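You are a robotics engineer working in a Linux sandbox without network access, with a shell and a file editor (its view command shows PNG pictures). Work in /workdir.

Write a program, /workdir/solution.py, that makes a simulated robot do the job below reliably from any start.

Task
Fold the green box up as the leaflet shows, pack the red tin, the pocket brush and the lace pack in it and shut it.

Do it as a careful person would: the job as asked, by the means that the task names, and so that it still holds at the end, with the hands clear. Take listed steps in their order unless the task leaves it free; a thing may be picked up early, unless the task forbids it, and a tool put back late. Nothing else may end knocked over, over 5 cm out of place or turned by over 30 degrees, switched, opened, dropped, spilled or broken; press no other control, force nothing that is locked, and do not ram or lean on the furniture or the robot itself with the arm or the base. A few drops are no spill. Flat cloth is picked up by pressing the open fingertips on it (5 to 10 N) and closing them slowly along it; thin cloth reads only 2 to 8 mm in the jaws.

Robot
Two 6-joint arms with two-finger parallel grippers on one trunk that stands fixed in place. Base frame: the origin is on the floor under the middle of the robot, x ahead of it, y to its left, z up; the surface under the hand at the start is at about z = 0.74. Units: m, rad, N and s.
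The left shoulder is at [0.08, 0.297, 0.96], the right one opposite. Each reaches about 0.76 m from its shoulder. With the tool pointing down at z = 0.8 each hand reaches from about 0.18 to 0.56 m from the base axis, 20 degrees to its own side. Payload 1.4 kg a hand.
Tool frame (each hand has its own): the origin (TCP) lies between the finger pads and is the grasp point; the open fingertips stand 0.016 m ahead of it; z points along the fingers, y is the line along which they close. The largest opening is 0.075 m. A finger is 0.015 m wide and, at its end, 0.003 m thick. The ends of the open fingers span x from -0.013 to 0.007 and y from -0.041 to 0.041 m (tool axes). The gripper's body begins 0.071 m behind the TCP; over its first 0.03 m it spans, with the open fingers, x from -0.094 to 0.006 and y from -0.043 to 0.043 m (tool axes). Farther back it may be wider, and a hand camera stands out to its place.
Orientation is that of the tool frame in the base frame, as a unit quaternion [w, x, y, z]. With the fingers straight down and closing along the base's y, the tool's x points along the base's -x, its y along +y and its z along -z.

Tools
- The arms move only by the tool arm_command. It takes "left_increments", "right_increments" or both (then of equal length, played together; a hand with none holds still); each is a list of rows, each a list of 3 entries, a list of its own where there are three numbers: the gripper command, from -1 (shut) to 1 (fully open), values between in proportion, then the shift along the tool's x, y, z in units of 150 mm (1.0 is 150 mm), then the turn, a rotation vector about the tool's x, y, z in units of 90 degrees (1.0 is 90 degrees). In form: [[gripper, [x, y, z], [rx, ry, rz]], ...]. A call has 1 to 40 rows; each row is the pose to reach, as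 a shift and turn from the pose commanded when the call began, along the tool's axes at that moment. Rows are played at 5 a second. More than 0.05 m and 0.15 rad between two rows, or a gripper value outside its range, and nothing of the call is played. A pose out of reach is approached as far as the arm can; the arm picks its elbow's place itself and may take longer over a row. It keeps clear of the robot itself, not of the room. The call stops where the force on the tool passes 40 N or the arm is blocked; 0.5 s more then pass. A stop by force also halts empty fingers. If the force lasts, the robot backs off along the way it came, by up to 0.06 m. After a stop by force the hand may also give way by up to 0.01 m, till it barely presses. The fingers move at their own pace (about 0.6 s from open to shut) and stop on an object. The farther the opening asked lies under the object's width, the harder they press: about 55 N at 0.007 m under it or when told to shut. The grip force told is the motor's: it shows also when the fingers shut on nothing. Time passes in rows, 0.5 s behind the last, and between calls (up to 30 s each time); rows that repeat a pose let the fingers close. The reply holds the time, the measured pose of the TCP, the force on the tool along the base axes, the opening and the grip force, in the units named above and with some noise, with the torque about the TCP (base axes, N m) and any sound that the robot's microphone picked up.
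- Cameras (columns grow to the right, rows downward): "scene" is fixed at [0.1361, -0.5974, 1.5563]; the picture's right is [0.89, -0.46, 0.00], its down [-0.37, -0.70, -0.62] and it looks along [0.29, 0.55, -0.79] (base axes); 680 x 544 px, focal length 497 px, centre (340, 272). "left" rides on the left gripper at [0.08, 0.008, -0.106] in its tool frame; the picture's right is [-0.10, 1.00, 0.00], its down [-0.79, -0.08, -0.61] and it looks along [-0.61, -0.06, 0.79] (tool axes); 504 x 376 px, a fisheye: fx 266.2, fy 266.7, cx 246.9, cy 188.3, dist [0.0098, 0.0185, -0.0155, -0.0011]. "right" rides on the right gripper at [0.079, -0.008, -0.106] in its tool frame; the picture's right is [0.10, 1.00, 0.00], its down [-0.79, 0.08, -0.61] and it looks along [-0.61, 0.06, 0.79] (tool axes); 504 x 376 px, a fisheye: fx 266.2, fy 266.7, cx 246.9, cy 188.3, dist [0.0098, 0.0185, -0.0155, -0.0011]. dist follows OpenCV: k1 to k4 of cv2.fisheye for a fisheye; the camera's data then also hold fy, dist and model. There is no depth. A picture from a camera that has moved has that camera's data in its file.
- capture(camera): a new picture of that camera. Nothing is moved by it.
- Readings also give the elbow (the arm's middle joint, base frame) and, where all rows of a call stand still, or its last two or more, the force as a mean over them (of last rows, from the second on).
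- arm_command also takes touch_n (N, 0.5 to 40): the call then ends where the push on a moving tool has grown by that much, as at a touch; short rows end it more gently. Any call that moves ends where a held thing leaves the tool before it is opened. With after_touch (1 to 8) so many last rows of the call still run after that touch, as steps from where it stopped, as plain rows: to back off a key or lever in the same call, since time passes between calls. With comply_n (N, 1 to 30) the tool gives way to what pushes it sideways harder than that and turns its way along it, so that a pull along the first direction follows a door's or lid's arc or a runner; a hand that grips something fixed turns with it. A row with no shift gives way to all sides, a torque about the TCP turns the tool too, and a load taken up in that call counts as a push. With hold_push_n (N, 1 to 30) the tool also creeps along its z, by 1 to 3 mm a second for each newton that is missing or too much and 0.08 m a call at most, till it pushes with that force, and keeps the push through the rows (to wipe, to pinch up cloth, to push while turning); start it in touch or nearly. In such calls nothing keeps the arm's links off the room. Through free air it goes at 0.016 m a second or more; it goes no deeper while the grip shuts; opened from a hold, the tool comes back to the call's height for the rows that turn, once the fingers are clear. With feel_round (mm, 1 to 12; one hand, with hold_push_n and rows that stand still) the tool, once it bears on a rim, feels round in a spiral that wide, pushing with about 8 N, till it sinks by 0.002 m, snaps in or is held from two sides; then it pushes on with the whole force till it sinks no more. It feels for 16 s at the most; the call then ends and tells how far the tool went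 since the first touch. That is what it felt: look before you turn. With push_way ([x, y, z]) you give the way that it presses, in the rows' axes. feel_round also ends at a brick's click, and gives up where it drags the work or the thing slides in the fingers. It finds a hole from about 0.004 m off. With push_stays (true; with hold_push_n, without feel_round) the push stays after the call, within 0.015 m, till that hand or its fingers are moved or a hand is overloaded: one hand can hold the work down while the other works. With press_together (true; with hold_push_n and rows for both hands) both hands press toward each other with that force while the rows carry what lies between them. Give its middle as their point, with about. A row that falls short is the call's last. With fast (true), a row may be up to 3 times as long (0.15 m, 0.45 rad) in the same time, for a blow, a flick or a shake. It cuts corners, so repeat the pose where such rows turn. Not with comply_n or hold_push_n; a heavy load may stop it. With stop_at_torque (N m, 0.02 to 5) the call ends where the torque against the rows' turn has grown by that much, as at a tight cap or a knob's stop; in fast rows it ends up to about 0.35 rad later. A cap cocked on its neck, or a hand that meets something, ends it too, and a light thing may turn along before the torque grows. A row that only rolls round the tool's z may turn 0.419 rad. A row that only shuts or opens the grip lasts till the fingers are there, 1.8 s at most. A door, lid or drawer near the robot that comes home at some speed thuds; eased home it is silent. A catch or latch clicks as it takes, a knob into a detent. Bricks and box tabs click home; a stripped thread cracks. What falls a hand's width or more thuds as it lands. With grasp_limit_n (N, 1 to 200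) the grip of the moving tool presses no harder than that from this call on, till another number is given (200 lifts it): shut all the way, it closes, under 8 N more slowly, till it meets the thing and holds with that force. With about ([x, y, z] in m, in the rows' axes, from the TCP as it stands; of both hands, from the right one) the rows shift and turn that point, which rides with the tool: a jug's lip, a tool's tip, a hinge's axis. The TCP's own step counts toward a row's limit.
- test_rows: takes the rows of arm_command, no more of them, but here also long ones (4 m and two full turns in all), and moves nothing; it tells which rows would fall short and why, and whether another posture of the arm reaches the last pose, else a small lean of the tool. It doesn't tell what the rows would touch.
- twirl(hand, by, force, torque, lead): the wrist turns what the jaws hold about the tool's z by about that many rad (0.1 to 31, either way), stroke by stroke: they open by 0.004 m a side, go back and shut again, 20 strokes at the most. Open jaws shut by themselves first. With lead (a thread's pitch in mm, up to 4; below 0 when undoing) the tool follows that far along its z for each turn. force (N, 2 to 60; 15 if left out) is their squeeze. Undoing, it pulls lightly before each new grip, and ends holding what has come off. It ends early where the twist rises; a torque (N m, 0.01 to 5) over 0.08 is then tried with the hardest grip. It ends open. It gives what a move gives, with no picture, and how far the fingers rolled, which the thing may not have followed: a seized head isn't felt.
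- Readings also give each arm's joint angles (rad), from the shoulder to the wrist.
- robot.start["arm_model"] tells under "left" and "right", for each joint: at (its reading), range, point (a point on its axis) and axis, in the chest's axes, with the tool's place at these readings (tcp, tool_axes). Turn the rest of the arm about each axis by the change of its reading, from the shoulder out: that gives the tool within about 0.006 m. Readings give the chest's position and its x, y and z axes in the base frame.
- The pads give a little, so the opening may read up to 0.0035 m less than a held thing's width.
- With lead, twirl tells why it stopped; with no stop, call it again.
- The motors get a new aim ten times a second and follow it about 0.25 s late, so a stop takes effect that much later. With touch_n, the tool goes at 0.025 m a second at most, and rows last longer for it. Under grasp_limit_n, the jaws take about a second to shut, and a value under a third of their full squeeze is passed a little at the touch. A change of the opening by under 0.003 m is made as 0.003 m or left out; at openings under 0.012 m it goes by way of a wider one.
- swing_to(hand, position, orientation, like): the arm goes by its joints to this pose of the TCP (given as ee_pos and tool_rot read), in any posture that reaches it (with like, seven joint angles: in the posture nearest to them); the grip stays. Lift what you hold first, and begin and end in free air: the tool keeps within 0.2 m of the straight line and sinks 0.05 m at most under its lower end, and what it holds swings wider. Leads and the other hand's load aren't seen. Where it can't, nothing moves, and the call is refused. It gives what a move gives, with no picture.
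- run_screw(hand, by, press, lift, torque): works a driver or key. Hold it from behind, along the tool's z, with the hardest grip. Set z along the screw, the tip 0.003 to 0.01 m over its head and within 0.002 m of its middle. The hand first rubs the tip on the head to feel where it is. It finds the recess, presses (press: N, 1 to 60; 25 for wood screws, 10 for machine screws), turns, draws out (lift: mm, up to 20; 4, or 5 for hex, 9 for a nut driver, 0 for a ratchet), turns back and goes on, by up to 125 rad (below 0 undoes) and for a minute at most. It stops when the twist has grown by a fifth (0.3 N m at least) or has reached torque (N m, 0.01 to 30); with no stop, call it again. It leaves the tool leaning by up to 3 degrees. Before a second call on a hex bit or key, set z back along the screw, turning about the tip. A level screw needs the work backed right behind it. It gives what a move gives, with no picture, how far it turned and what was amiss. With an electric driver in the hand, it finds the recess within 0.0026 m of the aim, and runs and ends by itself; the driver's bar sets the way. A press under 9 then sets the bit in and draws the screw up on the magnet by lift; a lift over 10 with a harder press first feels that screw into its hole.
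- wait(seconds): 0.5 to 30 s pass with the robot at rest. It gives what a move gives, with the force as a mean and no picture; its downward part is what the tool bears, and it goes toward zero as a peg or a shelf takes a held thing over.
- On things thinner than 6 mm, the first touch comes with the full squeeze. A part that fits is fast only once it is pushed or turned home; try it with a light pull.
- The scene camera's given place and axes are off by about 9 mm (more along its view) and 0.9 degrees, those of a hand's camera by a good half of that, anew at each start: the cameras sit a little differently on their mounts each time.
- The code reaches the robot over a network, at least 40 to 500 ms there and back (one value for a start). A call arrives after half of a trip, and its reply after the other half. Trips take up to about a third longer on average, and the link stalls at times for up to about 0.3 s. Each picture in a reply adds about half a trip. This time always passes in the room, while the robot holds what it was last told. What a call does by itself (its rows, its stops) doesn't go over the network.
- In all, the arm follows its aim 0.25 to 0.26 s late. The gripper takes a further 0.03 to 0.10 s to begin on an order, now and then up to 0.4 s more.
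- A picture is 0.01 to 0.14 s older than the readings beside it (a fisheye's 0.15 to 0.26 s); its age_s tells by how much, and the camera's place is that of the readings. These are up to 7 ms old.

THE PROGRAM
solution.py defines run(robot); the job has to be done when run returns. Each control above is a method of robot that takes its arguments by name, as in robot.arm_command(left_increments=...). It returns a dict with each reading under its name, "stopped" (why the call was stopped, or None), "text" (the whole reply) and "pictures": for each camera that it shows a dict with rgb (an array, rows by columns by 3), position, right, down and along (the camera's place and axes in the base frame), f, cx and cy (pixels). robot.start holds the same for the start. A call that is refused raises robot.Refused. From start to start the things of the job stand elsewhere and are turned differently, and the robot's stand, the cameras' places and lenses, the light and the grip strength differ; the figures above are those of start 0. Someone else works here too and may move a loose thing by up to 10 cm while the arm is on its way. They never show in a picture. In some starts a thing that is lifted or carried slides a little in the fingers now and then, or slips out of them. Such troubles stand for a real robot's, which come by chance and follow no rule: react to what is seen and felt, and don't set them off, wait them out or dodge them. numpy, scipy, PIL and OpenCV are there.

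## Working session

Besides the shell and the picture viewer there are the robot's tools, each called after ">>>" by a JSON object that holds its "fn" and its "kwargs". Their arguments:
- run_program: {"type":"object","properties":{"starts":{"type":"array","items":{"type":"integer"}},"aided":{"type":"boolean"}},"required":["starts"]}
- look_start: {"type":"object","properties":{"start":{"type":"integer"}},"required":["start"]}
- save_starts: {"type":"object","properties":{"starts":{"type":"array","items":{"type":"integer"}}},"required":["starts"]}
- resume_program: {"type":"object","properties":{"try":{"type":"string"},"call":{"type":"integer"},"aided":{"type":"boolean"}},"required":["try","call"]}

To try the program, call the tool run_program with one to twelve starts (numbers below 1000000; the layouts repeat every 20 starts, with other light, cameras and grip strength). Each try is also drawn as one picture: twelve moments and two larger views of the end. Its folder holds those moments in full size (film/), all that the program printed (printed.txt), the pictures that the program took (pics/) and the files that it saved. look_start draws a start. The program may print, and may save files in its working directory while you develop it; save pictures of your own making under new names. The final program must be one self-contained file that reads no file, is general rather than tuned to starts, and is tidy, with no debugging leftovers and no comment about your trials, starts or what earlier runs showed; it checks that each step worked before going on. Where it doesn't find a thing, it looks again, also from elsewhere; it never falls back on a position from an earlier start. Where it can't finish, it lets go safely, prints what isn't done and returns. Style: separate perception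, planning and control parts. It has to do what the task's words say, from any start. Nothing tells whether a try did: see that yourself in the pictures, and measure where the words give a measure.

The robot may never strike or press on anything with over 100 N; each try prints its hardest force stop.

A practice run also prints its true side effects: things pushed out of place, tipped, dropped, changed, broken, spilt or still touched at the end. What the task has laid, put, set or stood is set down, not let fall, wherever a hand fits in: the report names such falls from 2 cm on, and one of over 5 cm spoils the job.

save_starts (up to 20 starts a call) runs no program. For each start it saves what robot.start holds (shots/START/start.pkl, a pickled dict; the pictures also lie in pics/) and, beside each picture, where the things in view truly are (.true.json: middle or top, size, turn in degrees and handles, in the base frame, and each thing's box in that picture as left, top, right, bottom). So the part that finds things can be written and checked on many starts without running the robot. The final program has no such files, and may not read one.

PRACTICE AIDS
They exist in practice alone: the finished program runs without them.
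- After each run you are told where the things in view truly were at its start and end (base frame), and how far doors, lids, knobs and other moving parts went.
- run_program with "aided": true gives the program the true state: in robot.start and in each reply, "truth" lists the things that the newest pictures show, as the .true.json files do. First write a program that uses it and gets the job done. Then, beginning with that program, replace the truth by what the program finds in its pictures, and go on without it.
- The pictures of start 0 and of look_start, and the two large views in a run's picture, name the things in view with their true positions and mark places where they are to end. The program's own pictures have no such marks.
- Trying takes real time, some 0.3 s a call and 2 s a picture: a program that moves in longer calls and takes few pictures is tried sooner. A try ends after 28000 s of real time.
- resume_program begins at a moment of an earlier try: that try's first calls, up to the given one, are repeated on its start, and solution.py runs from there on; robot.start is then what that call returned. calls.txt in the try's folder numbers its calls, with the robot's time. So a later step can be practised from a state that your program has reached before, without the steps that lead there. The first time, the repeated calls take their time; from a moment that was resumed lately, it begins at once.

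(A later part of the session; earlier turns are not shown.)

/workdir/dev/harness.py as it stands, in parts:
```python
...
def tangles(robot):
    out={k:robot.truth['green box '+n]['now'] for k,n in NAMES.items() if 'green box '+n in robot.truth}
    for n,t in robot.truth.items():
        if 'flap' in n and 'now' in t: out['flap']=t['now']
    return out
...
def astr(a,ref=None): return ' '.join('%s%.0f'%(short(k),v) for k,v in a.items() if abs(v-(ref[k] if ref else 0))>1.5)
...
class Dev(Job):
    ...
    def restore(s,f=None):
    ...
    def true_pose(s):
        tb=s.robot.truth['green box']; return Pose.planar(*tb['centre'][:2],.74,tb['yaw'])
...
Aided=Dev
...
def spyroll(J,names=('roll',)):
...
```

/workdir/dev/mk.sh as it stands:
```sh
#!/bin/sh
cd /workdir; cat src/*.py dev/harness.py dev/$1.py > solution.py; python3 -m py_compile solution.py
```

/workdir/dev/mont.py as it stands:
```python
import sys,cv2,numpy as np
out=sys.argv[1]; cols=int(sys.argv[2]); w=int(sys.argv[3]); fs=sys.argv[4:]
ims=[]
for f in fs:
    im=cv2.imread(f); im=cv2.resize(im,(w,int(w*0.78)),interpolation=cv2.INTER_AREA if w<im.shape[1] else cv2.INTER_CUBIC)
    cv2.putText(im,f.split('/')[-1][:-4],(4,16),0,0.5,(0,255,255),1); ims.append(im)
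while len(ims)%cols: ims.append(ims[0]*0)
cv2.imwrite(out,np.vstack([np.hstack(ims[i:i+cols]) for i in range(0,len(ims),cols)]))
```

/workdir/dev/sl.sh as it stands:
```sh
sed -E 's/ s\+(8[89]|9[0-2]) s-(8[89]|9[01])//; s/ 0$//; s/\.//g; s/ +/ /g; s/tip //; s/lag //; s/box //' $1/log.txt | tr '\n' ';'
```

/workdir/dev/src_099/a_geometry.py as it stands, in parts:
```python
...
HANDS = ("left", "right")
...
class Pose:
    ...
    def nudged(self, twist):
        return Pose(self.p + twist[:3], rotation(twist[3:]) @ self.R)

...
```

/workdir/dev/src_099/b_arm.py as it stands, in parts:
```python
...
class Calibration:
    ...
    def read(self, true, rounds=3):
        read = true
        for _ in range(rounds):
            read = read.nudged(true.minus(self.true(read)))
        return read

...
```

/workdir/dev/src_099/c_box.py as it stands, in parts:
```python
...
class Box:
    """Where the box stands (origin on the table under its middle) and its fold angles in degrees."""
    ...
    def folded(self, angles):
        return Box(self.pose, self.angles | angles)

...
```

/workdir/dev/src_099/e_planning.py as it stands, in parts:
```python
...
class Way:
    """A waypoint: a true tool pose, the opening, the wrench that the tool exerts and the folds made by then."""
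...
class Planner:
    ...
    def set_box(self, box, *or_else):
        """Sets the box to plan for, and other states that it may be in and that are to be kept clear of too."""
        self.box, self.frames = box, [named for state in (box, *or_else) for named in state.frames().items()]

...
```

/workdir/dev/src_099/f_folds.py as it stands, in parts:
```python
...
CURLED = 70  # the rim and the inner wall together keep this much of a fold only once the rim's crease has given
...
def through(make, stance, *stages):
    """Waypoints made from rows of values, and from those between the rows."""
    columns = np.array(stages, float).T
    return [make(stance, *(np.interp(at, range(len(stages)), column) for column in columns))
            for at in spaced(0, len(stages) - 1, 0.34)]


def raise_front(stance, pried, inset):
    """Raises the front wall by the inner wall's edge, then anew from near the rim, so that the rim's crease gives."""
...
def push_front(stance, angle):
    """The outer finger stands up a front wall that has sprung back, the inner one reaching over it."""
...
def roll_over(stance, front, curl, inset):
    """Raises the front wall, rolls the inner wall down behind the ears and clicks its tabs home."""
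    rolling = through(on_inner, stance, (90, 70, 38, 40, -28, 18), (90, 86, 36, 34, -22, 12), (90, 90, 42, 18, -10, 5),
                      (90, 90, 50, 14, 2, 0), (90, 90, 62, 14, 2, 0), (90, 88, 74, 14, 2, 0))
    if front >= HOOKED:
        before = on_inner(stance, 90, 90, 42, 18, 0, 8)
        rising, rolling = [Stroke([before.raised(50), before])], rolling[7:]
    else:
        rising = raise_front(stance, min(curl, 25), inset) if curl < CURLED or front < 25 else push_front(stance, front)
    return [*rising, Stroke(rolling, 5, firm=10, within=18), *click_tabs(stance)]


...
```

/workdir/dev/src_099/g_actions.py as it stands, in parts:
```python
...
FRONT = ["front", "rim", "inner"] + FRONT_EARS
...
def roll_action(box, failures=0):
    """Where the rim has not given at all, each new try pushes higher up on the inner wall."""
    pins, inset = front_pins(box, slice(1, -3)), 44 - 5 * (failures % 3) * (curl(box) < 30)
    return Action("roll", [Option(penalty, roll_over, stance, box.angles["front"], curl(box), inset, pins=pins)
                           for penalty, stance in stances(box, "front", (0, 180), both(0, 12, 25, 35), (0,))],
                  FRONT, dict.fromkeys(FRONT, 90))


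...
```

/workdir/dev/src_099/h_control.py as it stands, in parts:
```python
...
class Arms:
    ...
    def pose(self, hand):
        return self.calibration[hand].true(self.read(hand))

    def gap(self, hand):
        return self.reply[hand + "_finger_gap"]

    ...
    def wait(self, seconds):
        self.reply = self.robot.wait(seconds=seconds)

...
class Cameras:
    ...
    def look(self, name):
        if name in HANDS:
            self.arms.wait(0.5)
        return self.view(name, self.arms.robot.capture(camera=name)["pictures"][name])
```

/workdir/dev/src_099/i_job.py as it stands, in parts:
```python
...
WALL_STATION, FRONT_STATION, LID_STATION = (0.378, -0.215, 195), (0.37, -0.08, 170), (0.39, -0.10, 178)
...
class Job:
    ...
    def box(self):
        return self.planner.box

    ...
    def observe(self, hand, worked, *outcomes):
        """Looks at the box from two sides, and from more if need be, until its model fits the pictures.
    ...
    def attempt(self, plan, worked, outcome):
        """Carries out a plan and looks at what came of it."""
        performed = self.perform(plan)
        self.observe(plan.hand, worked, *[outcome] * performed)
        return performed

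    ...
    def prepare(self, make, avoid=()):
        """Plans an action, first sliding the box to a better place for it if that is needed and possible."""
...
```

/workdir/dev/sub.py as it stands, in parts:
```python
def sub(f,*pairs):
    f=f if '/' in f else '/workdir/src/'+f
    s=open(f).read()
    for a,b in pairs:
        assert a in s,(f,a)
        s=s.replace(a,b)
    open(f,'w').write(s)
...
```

```bash
cd /workdir; for r in runs/100_*; do echo $r; sed -n '/DONE turn_ears/,$p' $r/log.txt | grep -v "left the tool" | cut -c1-190; done
```

```text
runs/100_start219
452 DONE turn_ears t1024 s+88 fe+89 be+88 s-91 fe-89 be-89
473 t1098 o47 pry r r0.94 p0.50#5 ~0: in14 | v3 0.92 at (395,-372,212) d [ 0 -2] 0.1
494 t1172 o49 pry r r0.91 p0.50#5 ~0:  | v3 0.92 at (395,-372,212) d [0 0] 0.1
510 t1232 o51 drag r r1.00 p0.01#60 ~1:  | v3 0.91 at (363,-159,187) d [1 4] 0.2
531 t1306 o53 pry r r0.85 p0.44#21 ~1: in11 s-92 | v3 0.91 at (363,-160,187) d [0 1] 0.0
554 t1382 o55 pry r r0.74 p0.39#18 ~1: in15 s-90 | v3 0.91 at (362,-166,188) d [2 6] 0.4
  ! 615 arm_command heard: click, click
637 t1567 o58 roll l r0.38 p0.17#4 pin ~1 ~3: fr89 ri97 in89 s+91 fe+86 TRUE ri83 in96 | v5 0.89 at (361,-157,187) d [  0 -10] -0.5
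661 t1620 o60 seat r r1.00 p0.00#0 ~1: ri102 in84 TRUE ri94 | v5 0.92 at (360,-157,187) d [1 0] -0.0
662 DONE roll_front t1621 fr90 ri94 in86 s+90 fe+90 be+88 s-90 fe-90 be-89
runs/100_start239
437 DONE turn_ears t975 s+92 fe+88 be+88 s-90 fe-89 be-88
458 t1046 o43 pry r r0.85 p0.45#2 ~1: in11 | v3 0.89 at (376,-330,211) d [ 0 -1] 0.0
479 t1118 o45 pry r r0.83 p0.45#2 ~1: in16 | v3 0.90 at (376,-330,211) d [0 0] 0.0
495 t1172 o47 drag r r0.99 p0.06#62 ~1:  | v3 0.90 at (409,-207,172) d [-1  3] 0.1
511 t1194 o49 drag r r0.99 p0.07#77 ~2:  | v3 0.86 at (432,-125,146) d [-4  3] -0.4
  ! 575 arm_command heard: click, click
595 t1376 o52 roll l r0.48 p0.23#6 pin ~1 ~3: fr88 ri95 in90 TRUE ri80 in99 | v5 0.90 at (435,-123,146) d [-1 -3] 0.1
619 t1423 o54 seat r r1.00 p0.00#0 ~1: ri98 | v5 0.89 at (436,-123,146) d [-1  0] -0.1
620 DONE roll_front t1424 fr90 ri94 in86 s+91 fe+90 be+88 s-90 fe-90 be-88
```

```bash
cd /workdir; cp dev/solution_099.py solution.py; cd runs/099_start219; ls pics/*.png | sed 's/pics\///; s/.png//' | sort -n | awk -F_ '$1>430' | sed 's/_left/l/; s/_right/r/; s/_scene/S/' | tr '\n' ' '; head -3 calls.txt; ls; cat pics/868_left.json
```

```text
431r 436l 441r 452r 453S 456r 459r 468r 469S 472r 475r 489r 490S 493r 496r 510r 511S 514r 517r 525r 526S 529r 532r 540r 541S 544r 547r 552l 615l 616S 622l 623S 626l 629l 633r 636r 641l 658l 659S 665l 666S 669l 672l 676r 679r 687r 688S 691r 694r 699l 739l 740S 744l 745S 748l 751l 755r 758r 763l 779l 780S 784l 785S 788l 791l 795r 798r 803l 844l 845S 849l 850S 853l 856l 860r 863r 868l 884l 885S 889l 890S 893l 896l 900r 903r 908l 949l 950S 954l 955S 958l 961l 965r 968r 973l 989l 990S 994l 995S 998l 1001l 1005r 1008r 1013l 1053l 1054S 1058l 1059S 1062l 1065l 1069r 1072r 1077l 1093l 1094S 1098l 1099S 1102l 1105l 1109r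 1112r 1117l 1157l 1158S 1162l 1163S 1166l 1169l 1173r 1 5.0 s arm_command
2 11.9 s arm_command
3 12.2 s capture
calls.txt
film
film.png
pics
printed.txt
solution.py
{"position": [0.3318, 0.0401, 0.9438], "right": [-0.5875, 0.6213, -0.5186], "down": [0.3269, 0.7684, 0.5502], "along": [0.7402, 0.1537, -0.6545], "f": 266.2, "cx": 246.9, "cy": 188.3, "fy": 266.7, "dist": [0.0098, 0.0185, -0.0155, -0.0011], "model": "fisheye", "age_s": 0.208}
```

```bash
cd /workdir/runs/099_start219/pics; python3 /workdir/dev/mont.py /tmp/m.png 5 380 552_left.png 615_left.png 629_left.png 641_left.png 658_left.png 672_left.png 699_left.png 739_left.png 751_left.png 779_left.png 791_left.png 844_left.png 856_left.png 884_left.png 896_left.png 949_left.png 961_left.png 989_left.png 1053_left.png 1157_left.png
```

```text
(no output)
```

View /tmp/m.png

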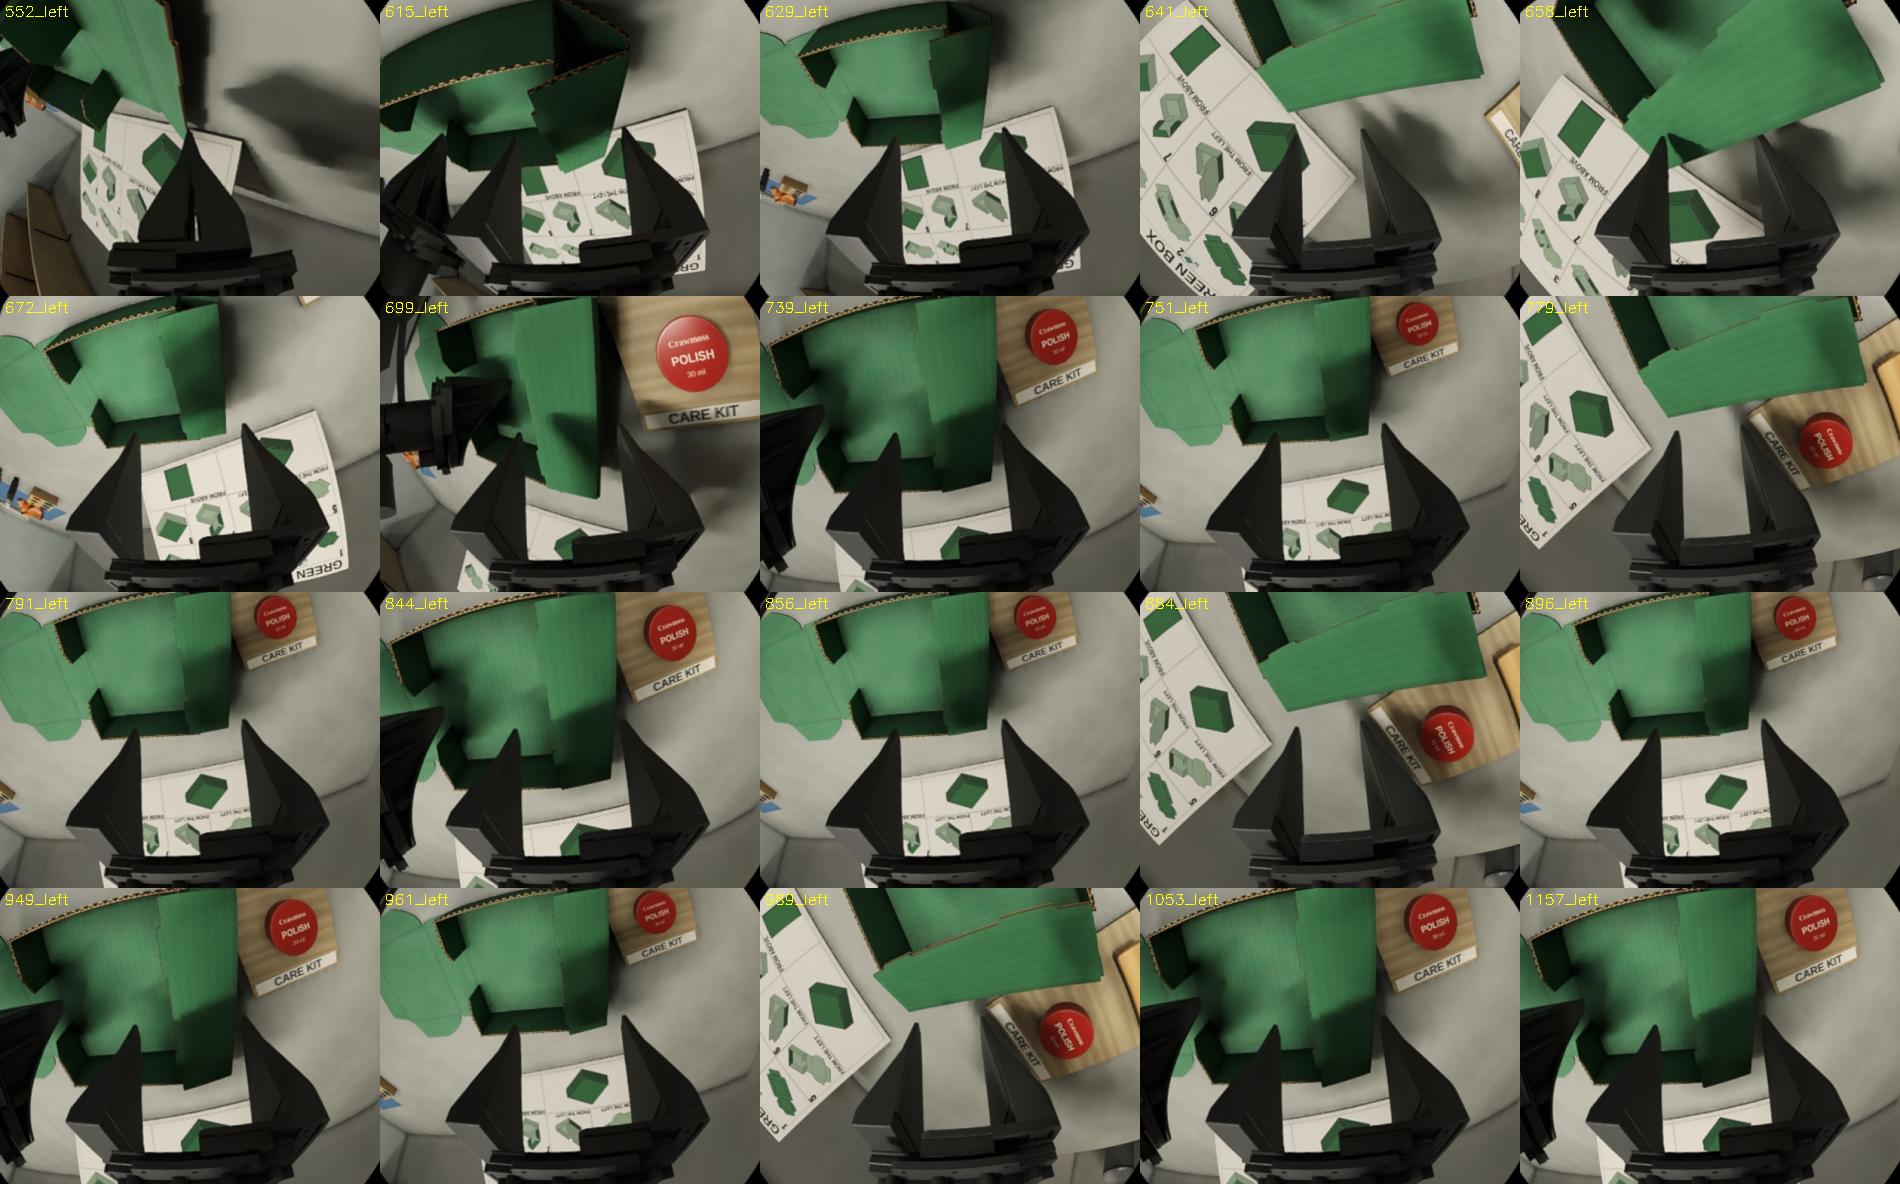

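```bash
cd /workdir; ls -t ck | grep '^1382\.\|^1381\.' | head -3; cat > dev/r11.py <<'E'
def adopt(robot,ck):
    J=Aided(robot); A=J.arms; J.restore(max(glob.glob('/workdir/ck/%s*'%ck),key=os.path.getmtime)); A.wait(.5)
    A.commanded={h:A.read(h) for h in HANDS}; A.way={h:Way(A.pose(h),A.gap(h)) for h in HANDS}; A.adrift.update(HANDS)
    J.cameras.look('scene'); J.cameras.look('right'); J.cameras.look('left')
    J.planner.set_box(Box(J.true_pose().nudged(J.off),J.box.angles|tangles(J.robot))); J.station=FRONT_STATION; A.clicks=0
    return J
def run(robot):
    J=adopt(robot,'138[12].'); print(astr(tangles(J.robot))); J.observe('left',FRONT,J.box); spyroll(J,('flatten','roll'))
    J.attempt(J.prepare(flatten_action), FRONT, J.box); print(astr(tangles(J.robot)))
    J.attempt(J.prepare(lambda b:roll_action(b,1)), FRONT, J.box.folded(dict.fromkeys(FRONT, 90))); print('END',astr(tangles(J.robot)),J.arms.clicks)
E
sh dev/mk.sh r11; sed -n 590,600p runs/099_start219/calls.txt; grep -c . runs/099_start219/calls.txt; python3 - <<'E'
import glob,os
P=sorted((int(os.path.basename(f).split('_')[0]),os.path.basename(f)) for f in glob.glob('/workdir/runs/099_start219/pics/*.png'))
C=[l.split() for l in open('/workdir/runs/099_start219/calls.txt') if 'capture' in l]
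print(len(P),len(C)); P=P[len(P)-len(C):]
print([(p[1][:5],c[0],c[1]) for p,c in zip(P,C) if 530<p[0]<800])
E
```

```text
1382.4_0.238_0.460_0.988_0.380_-0.077_0.925.pkl
1382.3_0.220_0.467_0.991_0.391_-0.097_0.924.pkl
1382.9_0.211_0.452_0.987_0.350_-0.213_0.912.pkl
590 1446.2 s arm_command
591 1447.5 s wait
592 1447.8 s capture
593 1450.0 s arm_command
594 1451.3 s arm_command
595 1452.5 s arm_command
596 1453.7 s arm_command
597 1454.8 s arm_command
598 1456.0 s arm_command
599 1457.2 s arm_command
600 1458.2 s arm_command
1120
223 220
[('532_r', '485', '1218.1'), ('540_r', '493', '1230.2'), ('541_s', '494', '1230.6'), ('544_r', '497', '1236.6'), ('547_r', '500', '1271.9'), ('552_l', '505', '1284.5'), ('615_l', '566', '1386.6'), ('616_s', '567', '1387.1'), ('622_l', '573', '1400.9'), ('623_s', '574', '1401.4'), ('626_l', '577', '1408.2'), ('629_l', '580', '1413.9'), ('633_r', '584', '1428.6'), ('636_r', '587', '1435.5'), ('641_l', '592', '1447.8'), ('658_l', '608', '1482.1'), ('659_s', '609', '1482.5'), ('665_l', '615', '1501.6'), ('666_s', '616', '1502.1'), ('669_l', '619', '1508.8'), ('672_l', '622', '1514.5'), ('676_r', '626', '1529.4'), ('679_r', '629', '1563.2'), ('687_r', '637', '1575.7'), ('688_s', '638', '1576.1'), ('691_r', '641', '1582.3'), ('694_r', '644', '1588.6'), ('699_l', '649', '1599.9'), ('739_l', '688', '1663.8'), ('740_s', '689', '1664.3'), ('744_l', '693', '1676.7'), ('745_s', '694', '1677.1'), ('748_l', '697', '1683.9'), ('751_l', '700', '1689.7'), ('755_r', '704', '1705.2'), ('758_r', '707', '1712.3'), ('763_l', '712', '1724.0'), ('779_l', '727', '1769.3'), ('780_s', '728', '1769.8'), ('784_l', '732', '1781.8'), ('785_s', '733', '1782.2'), ('788_l', '736', '1789.0'), ('791_l', '739', '1794.8'), ('795_r', '743', '1810.2'), ('798_r', '746', '1818.0')]
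```

>>> {"fn": "resume_program", "kwargs": {"try": "099_start219", "call": 587, "aided": true}}

```text
start 219: the program ran to its end; ended at 1797 s after 201 calls; force stops 0; side effects: none; picture: runs/101_start219/film.png
truly, at the start (base frame, m): green box middle [0.313, -0.161, 0.741], turned -167.0 degrees; red tin middle [0.386, 0.136, 0.757], turned 92.0 degrees; green box inside top [0.313, -0.163, 0.743], turned -167.0 degrees; pocket brush middle [0.301, 0.133, 0.758], turned 92.0 degrees; lace pack middle [0.221, 0.131, 0.756], turned 92.0 degrees; goods board middle [0.311, 0.134, 0.744], turned 92.0 degrees; green box front wall middle [0.289, -0.053, 0.741], turned to -0.0 degrees (shut 90.0, open 0.0); green box wall top middle [0.282, -0.021, 0.741], turned to -0.0 degrees (shut 90.0, open 0.0); green box inner wall middle [0.275, 0.01, 0.741], turned to -0.0 degrees (shut 90.0, open 0.0); green box left side middle [0.431, -0.135, 0.741], turned to 0.0 degrees (shut 90.0, open 0.0); green box right side middle [0.195, -0.187, 0.741], turned to -0.0 degrees (shut 90.0, open 0.0); green box left front ear middle [0.407, -0.03, 0.741], turned to -0.0 degrees (shut 90.0, open 0.0); green box right front ear middle [0.172, -0.082, 0.741], turned to -0.0 degrees (shut 90.0, open 0.0); green box back wall middle [0.337, -0.269, 0.741], turned to -0.0 degrees (shut 90.0, open 0.0); green box left back ear middle [0.454, -0.24, 0.741], turned to 0.0 degrees (shut 90.0, open 0.0); green box right back ear middle [0.219, -0.292, 0.741], turned to 0.0 degrees (shut 90.0, open 0.0)
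truly, at the end (base frame, m): green box middle [0.371, -0.054, 0.742], turned 160.0 degrees; red tin middle [0.386, 0.136, 0.757], turned 92.0 degrees; green box inside top [0.37, -0.055, 0.743], turned 160.0 degrees; pocket brush middle [0.301, 0.133, 0.758], turned 92.0 degrees; lace pack middle [0.221, 0.131, 0.756], turned 92.0 degrees; green box inner wall middle [0.403, 0.033, 0.806], turned to 74.9 degrees (shut 90.0, open 0.0); green box wall top middle [0.412, 0.057, 0.791], turned to 28.3 degrees (shut 90.0, open 0.0); green box left front ear middle [0.456, -0.001, 0.77], turned to 89.2 degrees (shut 90.0, open 0.0); green box left side middle [0.456, -0.085, 0.771], turned to 91.4 degrees (shut 90.0, open 0.0); green box front wall middle [0.406, 0.04, 0.765], turned to 52.0 degrees (shut 90.0, open 0.0); green box right front ear middle [0.341, 0.042, 0.77], turned to 88.0 degrees (shut 90.0, open 0.0); green box right side middle [0.286, -0.022, 0.771], turned to 90.8 degrees (shut 90.0, open 0.0); green box left back ear middle [0.401, -0.149, 0.77], turned to 88.7 degrees (shut 90.0, open 0.0); green box right back ear middle [0.286, -0.106, 0.77], turned to 88.1 degrees (shut 90.0, open 0.0); green box back wall middle [0.332, -0.157, 0.742], turned to -0.0 degrees (shut 90.0, open 0.0); goods board middle [0.311, 0.134, 0.744], turned 92.0 degrees
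truly, parts that move: green box front wall turns from 90 (shut) to 0 (open) degrees: -0 at the start, -1.6 to 90.6 on the way, 52 at the end; green box wall top turns from 90 (shut) to 0 (open) degrees: -0 at the start, -2.2 to 65.7 on the way, 28.3 at the end; green box inner wall turns from 90 (shut) to 0 (open) degrees: -0 at the start, -0 to 127.5 on the way, 74.9 at the end; green box left side turns from 90 (shut) to 0 (open) degrees: 0 at the start, 0 to 159.9 on the way, 91.4 at the end; green box right side turns from 90 (shut) to 0 (open) degrees: -0 at the start, -0 to 158.8 on the way, 90.8 at the end; green box left front ear turns from 90 (shut) to 0 (open) degrees: -0 at the start, -69 to 151.4 on the way, 89.2 at the end; green box right front ear turns from 90 (shut) to 0 (open) degrees: -0 at the start, -65.2 to 145.6 on the way, 88 at the end; green box back wall turns from 90 (shut) to 0 (open) degrees: -0 at the start, -0.3 to 0.5 on the way, -0 at the end
fr52 ri35 in75 s+90 fe+87 be+88 s-91 fe-89 be-89
fr52 ri45 in74 s+90 fe+87 be+88 s-91 fe-89 be-89
END fr52 ri28 in75 s+91 fe+88 be+88 s-91 fe-89 be-89 0
```

```bash
cd /workdir; cp dev/solution_099.py solution.py; sh dev/sl.sh runs/101*
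```

```text
581 t1490 o56 pry r r074 p039#18 ~1: fr54 ri25 in86 TRUE ri35 in75 | v5 085 at (435,-105,147) d [ 4 -3] 05;1 [40 60] [3 4] g44 e [0 0] F0 fr52 ri35 in75 [0 0];2 [31 58] [ 3 -1] g44 e [0 0] F2 fr52 ri36 in75 [0 0];3 [26 61] [ 4 -3] g44 e [-0 0] F5 fr54 ri36 in75 [0 0];4 [17 66] [ 1 -1] g44 e [-1 1] F3 fr64 ri36 in75 [0 0];5 [11 67] [ 2 -2] g44 e [-1 1] F1 fr70 ri36 in75 [0 0];6 [ 3 71] [ 1 -0] g44 e [-1 1] F9 fr79 ri36 in75 [0 0];7 [-3 71] [3 0] g44 e [-1 1] F2 fr84 ri36 in75 [0 0];8 [-5 72] [1 1] g44 e [-1 1] F7 fr86 ri36 in75 [0 0]; ! 607 arm_command stopped in row 30 (left hand): the arm was blocked (hand on something outside); the commanded pose is now the measured one;9 [-13 67] [0 0] g44 e [-1 1] F5 fr55 ri46 in73 [-2 23]; stopped left stopped in row 30 (left hand): the arm w [0 0 0]; ! 609 arm_command left hand out of reach, approached as far as the arm can: row 1 (row 1: the arm can't take that pose from this posture; short by 00 m and 0052 rad);10 [-16 65] [ 2 -7] g64 e [0 0] F0 fr52 ri45 in73 [-2 24];632 t1594 o59 flatten l r100 p006#3 pin ~0 ~2: ri32 in90 TRUE ri45 in74 | v5 088 at (400,-142,152) d [10 50] 46;649 t1650 o61 drag r r100 p000#0 ~2: TRUE ri45 in74 | v3 091 at (371,-40,162) d [-1 0] -04;1 [-18 66] [1 2] g72 e [0 0] F6 fr52 ri45 in74 [-1 -1];2 [-28 67] [-0 -4] g69 e [0 0] F1 fr52 ri45 in74 [-1 -1];3 [-32 71] [ 3 -5] g69 e [0 1] F1 fr56 ri44 in74 [-1 -1];4 [-40 76] [ 2 -2] g69 e [0 2] F2 fr66 ri44 in73 [-1 -1];5 [-45 79] [ 4 -2] g69 e [-0 2] F3 fr74 ri44 in73 [-1 -1];6 [-54 81] [ 3 -1] g69 e [-1 2] F3 fr84 ri44 in73 [-1 -1];7 [-44 73] [0 3] g52 e [-1 2] F2 fr89 ri44 in73 [-1 -1];8 [-41 63] [-0 6] g46 e [-1 2] F4 fr88 ri44 in73 [-1 -1];9 [-39 55] [-0 5] g43 e [-1 0] F4 fr88 ri44 in73 [-1 -1];10 [-17 53] [-0 -2] g30 e [-1 -1] F7 fr77 ri44 in77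 [-1 -1];11 [-22 53] [ 0 -0] g36 e [-1 -0] F5 fr78 ri34 in88 [-1 -1]; ! 680 arm_command stopped in row 1 (left hand): the held thing left the tool; the commanded pose is now the measured one; ! 681 arm_command stopped in row 1 (left hand): the held thing left the tool; the commanded pose is now the measured one;12 [-24 53] [-0 3] g35 e [-1 -0] F3 fr78 ri38 in85 [-1 1];13 [-24 53] [-0 3] g35 e [-1 -0] F3 fr78 ri38 in84 [-1 1];14 [-24 53] [-0 3] g35 e [-1 -0] F3 fr78 ri38 in84 [-1 1];15 [-25 52] [0 5] g34 e [-1 -1] F3 fr79 ri34 in90 [-1 1];16 [-30 50] [0 6] g38 e [-2 -2] F6 fr79 ri8 in114 [-1 1];17 [-30 47] [2 9] g37 e [-2 -4] F12 fr80 ri15 in109 [-1 1];18 [-36 34] [-1 1] g38 e [-3 -6] F5 fr85 ri32 in105 [-1 1];19 [-37 23] [-3 -8] g38 e [-2 -6] F4 fr87 ri41 in104 [-1 1];20 [-37 21] [-3 -7] g38 e [-2 -4] F5 fr87 ri42 in104 [-1 1];21 [-36 20] [-3 -6] g38 e [-1 -2] F10 fr88 ri43 in105 [-1 1];22 [-34 20] [-3 -4] g35 e [-1 -0] F3 fr89 ri43 in106 [-1 1];23 [-31 21] [-3 -2] g32 e [-1 1] F2 fr90 ri44 in107 [-1 1];24 [-27 21] [-1 0] g30 e [-0 1] F2 fr88 ri45 in110 [-1 1];25 [-24 22] [-1 2] g26 e [-0 1] F5 fr89 ri47 in111 [-1 1];26 [-24 21] [-2 3] g26 e [-0 1] F7 fr89 ri47 in111 [-1 1];27 [-20 21] [-1 3] g24 e [0 0] F2 fr89 ri48 in113 [-1 1];28 [-8 20] [-0 3] g9 e [ 0 -1] F4 fr90 ri58 in122 [-1 1];29 [-6 17] [ 0 -1] g8 e [0 0] F14 fr90 ri59 in120 s+91 s-92 [-1 1];30 [-5 17] [ 1 -1] g8 e [0 0] F16 fr90 ri60 in120 s+91 s-92 [-1 1];31 [-5 17] [ 1 -1] g9 e [0 0] F15 fr90 ri61 in119 s+91 s-92 [-1 1];32 [-6 16] [-1 -1] g10 e [0 0] F15 fr90 ri61 in118 s+91 s-92 [-1 1];33 [-7 16] [-3 -1] g10 e [0 0] F14 fr90 ri62 in118 s+91 s-92 [-1 1];34 [-6 16] [-2 -0] g10 e [0 0] F16 fr90 ri62 in118 s+91 s-92 [-1 1];35 [-7 17] [-3 0] g11 e [0 0] F15 fr90 ri64 in116 s+91 s-92 [-2 0];36 [-7 16] [-3 1] g12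 e [0 0] F16 fr90 ri65 in115 s+91 s-92 [-2 0];37 [-7 16] [-3 1] g13 e [0 0] F15 fr90 ri66 in114 s+91 s-92 [-2 0];38 [-41 88] [ 1 -4] g75 e [0 0] F4 fr52 ri28 in75 [0 2];755 t1797 o64 roll l r060 p000#0 pin ~2 ~2: ri18 in88 TRUE ri28 in75 | v5 085 at (371,-41,161) d [0 0] -02;
```

```bash
cd /workdir; cat > /tmp/e.py <<'E'
exec(open('dev/sub.py').read())
sub('f_folds.py',
('''    else:
        rising = raise_front(stance, min(curl, 25), inset) if curl < CURLED or front < 25 else push_front(stance, front)
''','''    elif curl < CURLED or front < 25:
        rising = raise_front(stance, min(curl, 25), inset)
    else:
        rising = push_front(stance, front)
        rolling = through(on_inner, stance, (90, 55, 80, 14, -2, -2), (90, 65, 84, 14, 2, -2), (90, 75, 88, 14, 2, -1))
'''))
E
python3 /tmp/e.py; sh dev/mk.sh r11
```

```text
(no output)
```

>>> {"fn": "resume_program", "kwargs": {"try": "099_start219", "call": 587, "aided": true}}

```text
start 219: the program ran to its end; ended at 1772 s after 178 calls; force stops 0; side effects: none; picture: runs/102_start219/film.png
truly, at the start (base frame, m): green box middle [0.313, -0.161, 0.741], turned -167.0 degrees; red tin middle [0.386, 0.136, 0.757], turned 92.0 degrees; green box inside top [0.313, -0.163, 0.743], turned -167.0 degrees; pocket brush middle [0.301, 0.133, 0.758], turned 92.0 degrees; lace pack middle [0.221, 0.131, 0.756], turned 92.0 degrees; goods board middle [0.311, 0.134, 0.744], turned 92.0 degrees; green box front wall middle [0.289, -0.053, 0.741], turned to -0.0 degrees (shut 90.0, open 0.0); green box wall top middle [0.282, -0.021, 0.741], turned to -0.0 degrees (shut 90.0, open 0.0); green box inner wall middle [0.275, 0.01, 0.741], turned to -0.0 degrees (shut 90.0, open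 0.0); green box left side middle [0.431, -0.135, 0.741], turned to 0.0 degrees (shut 90.0, open 0.0); green box right side middle [0.195, -0.187, 0.741], turned to -0.0 degrees (shut 90.0, open 0.0); green box left front ear middle [0.407, -0.03, 0.741], turned to -0.0 degrees (shut 90.0, open 0.0); green box right front ear middle [0.172, -0.082, 0.741], turned to -0.0 degrees (shut 90.0, open 0.0); green box back wall middle [0.337, -0.269, 0.741], turned to -0.0 degrees (shut 90.0, open 0.0); green box left back ear middle [0.454, -0.24, 0.741], turned to 0.0 degrees (shut 90.0, open 0.0); green box right back ear middle [0.219, -0.292, 0.741], turned to 0.0 degrees (shut 90.0, open 0.0)
truly, at the end (base frame, m): green box middle [0.371, -0.056, 0.742], turned 159.0 degrees; red tin middle [0.386, 0.136, 0.757], turned 92.0 degrees; green box inside top [0.371, -0.057, 0.743], turned 159.0 degrees; pocket brush middle [0.301, 0.133, 0.758], turned 92.0 degrees; lace pack middle [0.221, 0.131, 0.756], turned 92.0 degrees; green box inner wall middle [0.403, 0.027, 0.799], turned to 74.2 degrees (shut 90.0, open 0.0); green box wall top middle [0.413, 0.054, 0.791], turned to 43.3 degrees (shut 90.0, open 0.0); green box left front ear middle [0.457, -0.004, 0.77], turned to 89.2 degrees (shut 90.0, open 0.0); green box left side middle [0.456, -0.088, 0.771], turned to 91.3 degrees (shut 90.0, open 0.0); green box front wall middle [0.407, 0.037, 0.765], turned to 52.1 degrees (shut 90.0, open 0.0); green box right front ear middle [0.341, 0.041, 0.771], turned to 87.0 degrees (shut 90.0, open 0.0); green box right side middle [0.286, -0.023, 0.771], turned to 89.6 degrees (shut 90.0, open 0.0); green box left back ear middle [0.401, -0.151, 0.77], turned to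 88.8 degrees (shut 90.0, open 0.0); green box right back ear middle [0.285, -0.107, 0.771], turned to 88.2 degrees (shut 90.0, open 0.0); green box back wall middle [0.332, -0.159, 0.741], turned to -0.0 degrees (shut 90.0, open 0.0); goods board middle [0.311, 0.134, 0.744], turned 92.0 degrees
truly, parts that move: green box front wall turns from 90 (shut) to 0 (open) degrees: -0 at the start, -0 to 90.5 on the way, 52.1 at the end; green box wall top turns from 90 (shut) to 0 (open) degrees: -0 at the start, -0 to 76.3 on the way, 43.3 at the end; green box inner wall turns from 90 (shut) to 0 (open) degrees: -0 at the start, -0 to 114.7 on the way, 74.2 at the end; green box left side turns from 90 (shut) to 0 (open) degrees: 0 at the start, 0 to 91.4 on the way, 91.3 at the end; green box right side turns from 90 (shut) to 0 (open) degrees: -0 at the start, -0 to 89.7 on the way, 89.6 at the end; green box left front ear turns from 90 (shut) to 0 (open) degrees: -0 at the start, -0 to 90 on the way, 89.2 at the end; green box right front ear turns from 90 (shut) to 0 (open) degrees: -0 at the start, -0 to 90 on the way, 87 at the end; green box back wall turns from 90 (shut) to 0 (open) degrees: -0 at the start, -0.1 to 1.4 on the way, -0 at the end
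fr52 ri35 in75 s+90 fe+87 be+88 s-91 fe-89 be-89
fr52 ri46 in73 s+90 fe+87 be+88 s-91 fe-89 be-89
END fr52 ri43 in74 s+90 fe+87 be+88 s-91 fe-89 be-89 0
```

```bash
cd /workdir; cp dev/solution_099.py solution.py; sh dev/sl.sh runs/102* | cut -c450-
```

```text
 e [-1 2] F4 fr84 ri36 in75 [0 0];8 [-4 72] [2 1] g44 e [-1 2] F8 fr86 ri36 in75 [0 0];9 [-5 71] [1 0] g44 e [-1 2] F6 fr87 ri36 in75 [0 0]; ! 609 arm_command stopped in row 31 (left hand): the arm was blocked (hand on something outside); the commanded pose is now the measured one;10 [-13 66] [0 0] g44 e [-1 2] F6 fr56 ri46 in73 [-0 23]; stopped left stopped in row 31 (left hand): the arm w [0 0 0]; ! 611 arm_command left hand out of reach, approached as far as the arm can: row 1 (row 1: the arm can't take that pose from this posture; short by 00 m and 0052 rad);11 [-16 65] [ 2 -6] g64 e [0 0] F2 fr52 ri46 in73 [-1 24];634 t1596 o59 flatten l r100 p006#3 pin ~0 ~2: ri40 in81 TRUE in73 | v5 089 at (399,-140,152) d [11 50] 50;650 t1651 o61 drag r r100 p000#0 ~2: TRUE in73 | v3 086 at (372,-41,161) d [-2 0] -06;1 [-18 64] [1 3] g69 e [0 0] F1 fr52 ri46 in73 [-1 -0];2 [-27 65] [ 1 -4] g69 e [0 0] F2 fr52 ri46 in73 [-1 -0];3 [-35 72] [ 1 -3] g69 e [0 1] F1 fr58 ri45 in73 [-1 -0];4 [-40 75] [ 3 -3] g69 e [0 2] F1 fr65 ri45 in73 [-1 -0];5 [-47 79] [ 4 -2] g69 e [-0 2] F2 fr74 ri45 in73 [-1 -1];6 [-56 80] [ 3 -1] g69 e [-1 2] F3 fr85 ri45 in73 [-1 -1];7 [-46 73] [1 3] g52 e [-1 2] F3 fr89 ri45 in73 [-1 -0];8 [-44 64] [-1 7] g46 e [-1 2] F3 fr90 ri45 in73 [-1 -0];9 [-42 56] [-1 5] g43 e [-1 0] F4 fr89 ri45 in73 [-1 -0];10 [-33 39] [3 6] g32 e [-2 -1] F5 fr90 ri52 in84 [-1 -0];11 [-33 31] [1 1] g33 e [-2 -3] F4 fr90 ri54 in88 [-1 -0];12 [-30 28] [1 1] g30 e [-2 -3] F8 fr90 ri56 in92 [-1 -0];13 [-30 26] [-0 1] g30 e [-2 -3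] F8 fr90 ri58 in93 [-1 -0];14 [-27 24] [-1 1] g27 e [-2 -3] F4 fr90 ri59 in96 [-1 -0];15 [-24 20] [-1 -1] g24 e [-2 -4] F3 fr90 ri62 in99 [-1 -0];16 [-21 19] [-1 -0] g22 e [-2 -3] F3 fr90 ri63 in102 [-1 -0];17 [-8 19] [2 1] g9 e [-2 -3] F2 fr90 ri66 in114 [-1 -0];18 [-6 16] [ 2 -2] g9 e [0 0] F13 fr90 ri65 in115 [-1 -0];19 [-4 15] [ 4 -3] g9 e [0 0] F16 fr90 ri66 in114 [-1 -0];20 [-5 15] [ 3 -2] g9 e [0 0] F15 fr90 ri68 in112 [-1 -0];21 [-6 15] [ 1 -2] g10 e [0 0] F16 fr90 ri69 in111 [-1 -0];22 [-7 15] [-0 -2] g11 e [0 0] F15 fr90 ri70 in110 [-1 -0];23 [-6 15] [ 1 -2] g11 e [0 0] F15 fr90 ri71 in109 [-2 -2];24 [-6 15] [ 0 -1] g12 e [0 0] F15 fr90 ri73 in107 [-2 -2];25 [-6 18] [-1 2] g12 e [0 0] F15 fr90 ri75 in105 [-2 -2] 1;26 [-6 18] [-1 2] g13 e [0 0] F15 fr90 ri76 in104 [-2 -2] 1;27 [-44 87] [ 0 -5] g75 e [0 0] F2 fr52 ri43 in74 [-0 3];732 t1772 o64 roll l r060 p000#0 pin ~1 ~2: in77 | v5 083 at (371,-43,161) d [0 2] -04;
```

```bash
cd /workdir && cmp solution.py dev/solution_099.py; wc -l solution.py src/*.py && diff -r src dev/src_099; ls runs | tail -20
```

```text
  2481 solution.py
   131 src/a_geometry.py
   129 src/b_arm.py
   144 src/c_box.py
   483 src/d_vision.py
   317 src/e_planning.py
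   375 src/f_folds.py
   242 src/g_actions.py
   194 src/h_control.py
   469 src/i_job.py
  4965 total
diff -r src/f_folds.py dev/src_099/f_folds.py
253,254d252
<     elif curl < CURLED or front < 25:
<         rising = raise_front(stance, min(curl, 25), inset)
256,257c254
<         rising = push_front(stance, front)
<         rolling = through(on_inner, stance, (90, 55, 80, 14, -2, -2), (90, 65, 84, 14, 2, -2), (90, 75, 88, 14, 2, -1))
---
>         rising = raise_front(stance, min(curl, 25), inset) if curl < CURLED or front < 25 else push_front(stance, front)
098_start196
098_start197
098_start198
098_start199
099_start201
099_start203
099_start204
099_start205
099_start206
099_start208
099_start210
099_start211
099_start212
099_start215
099_start218
099_start219
100_start219
100_start239
101_start219
102_start219
```

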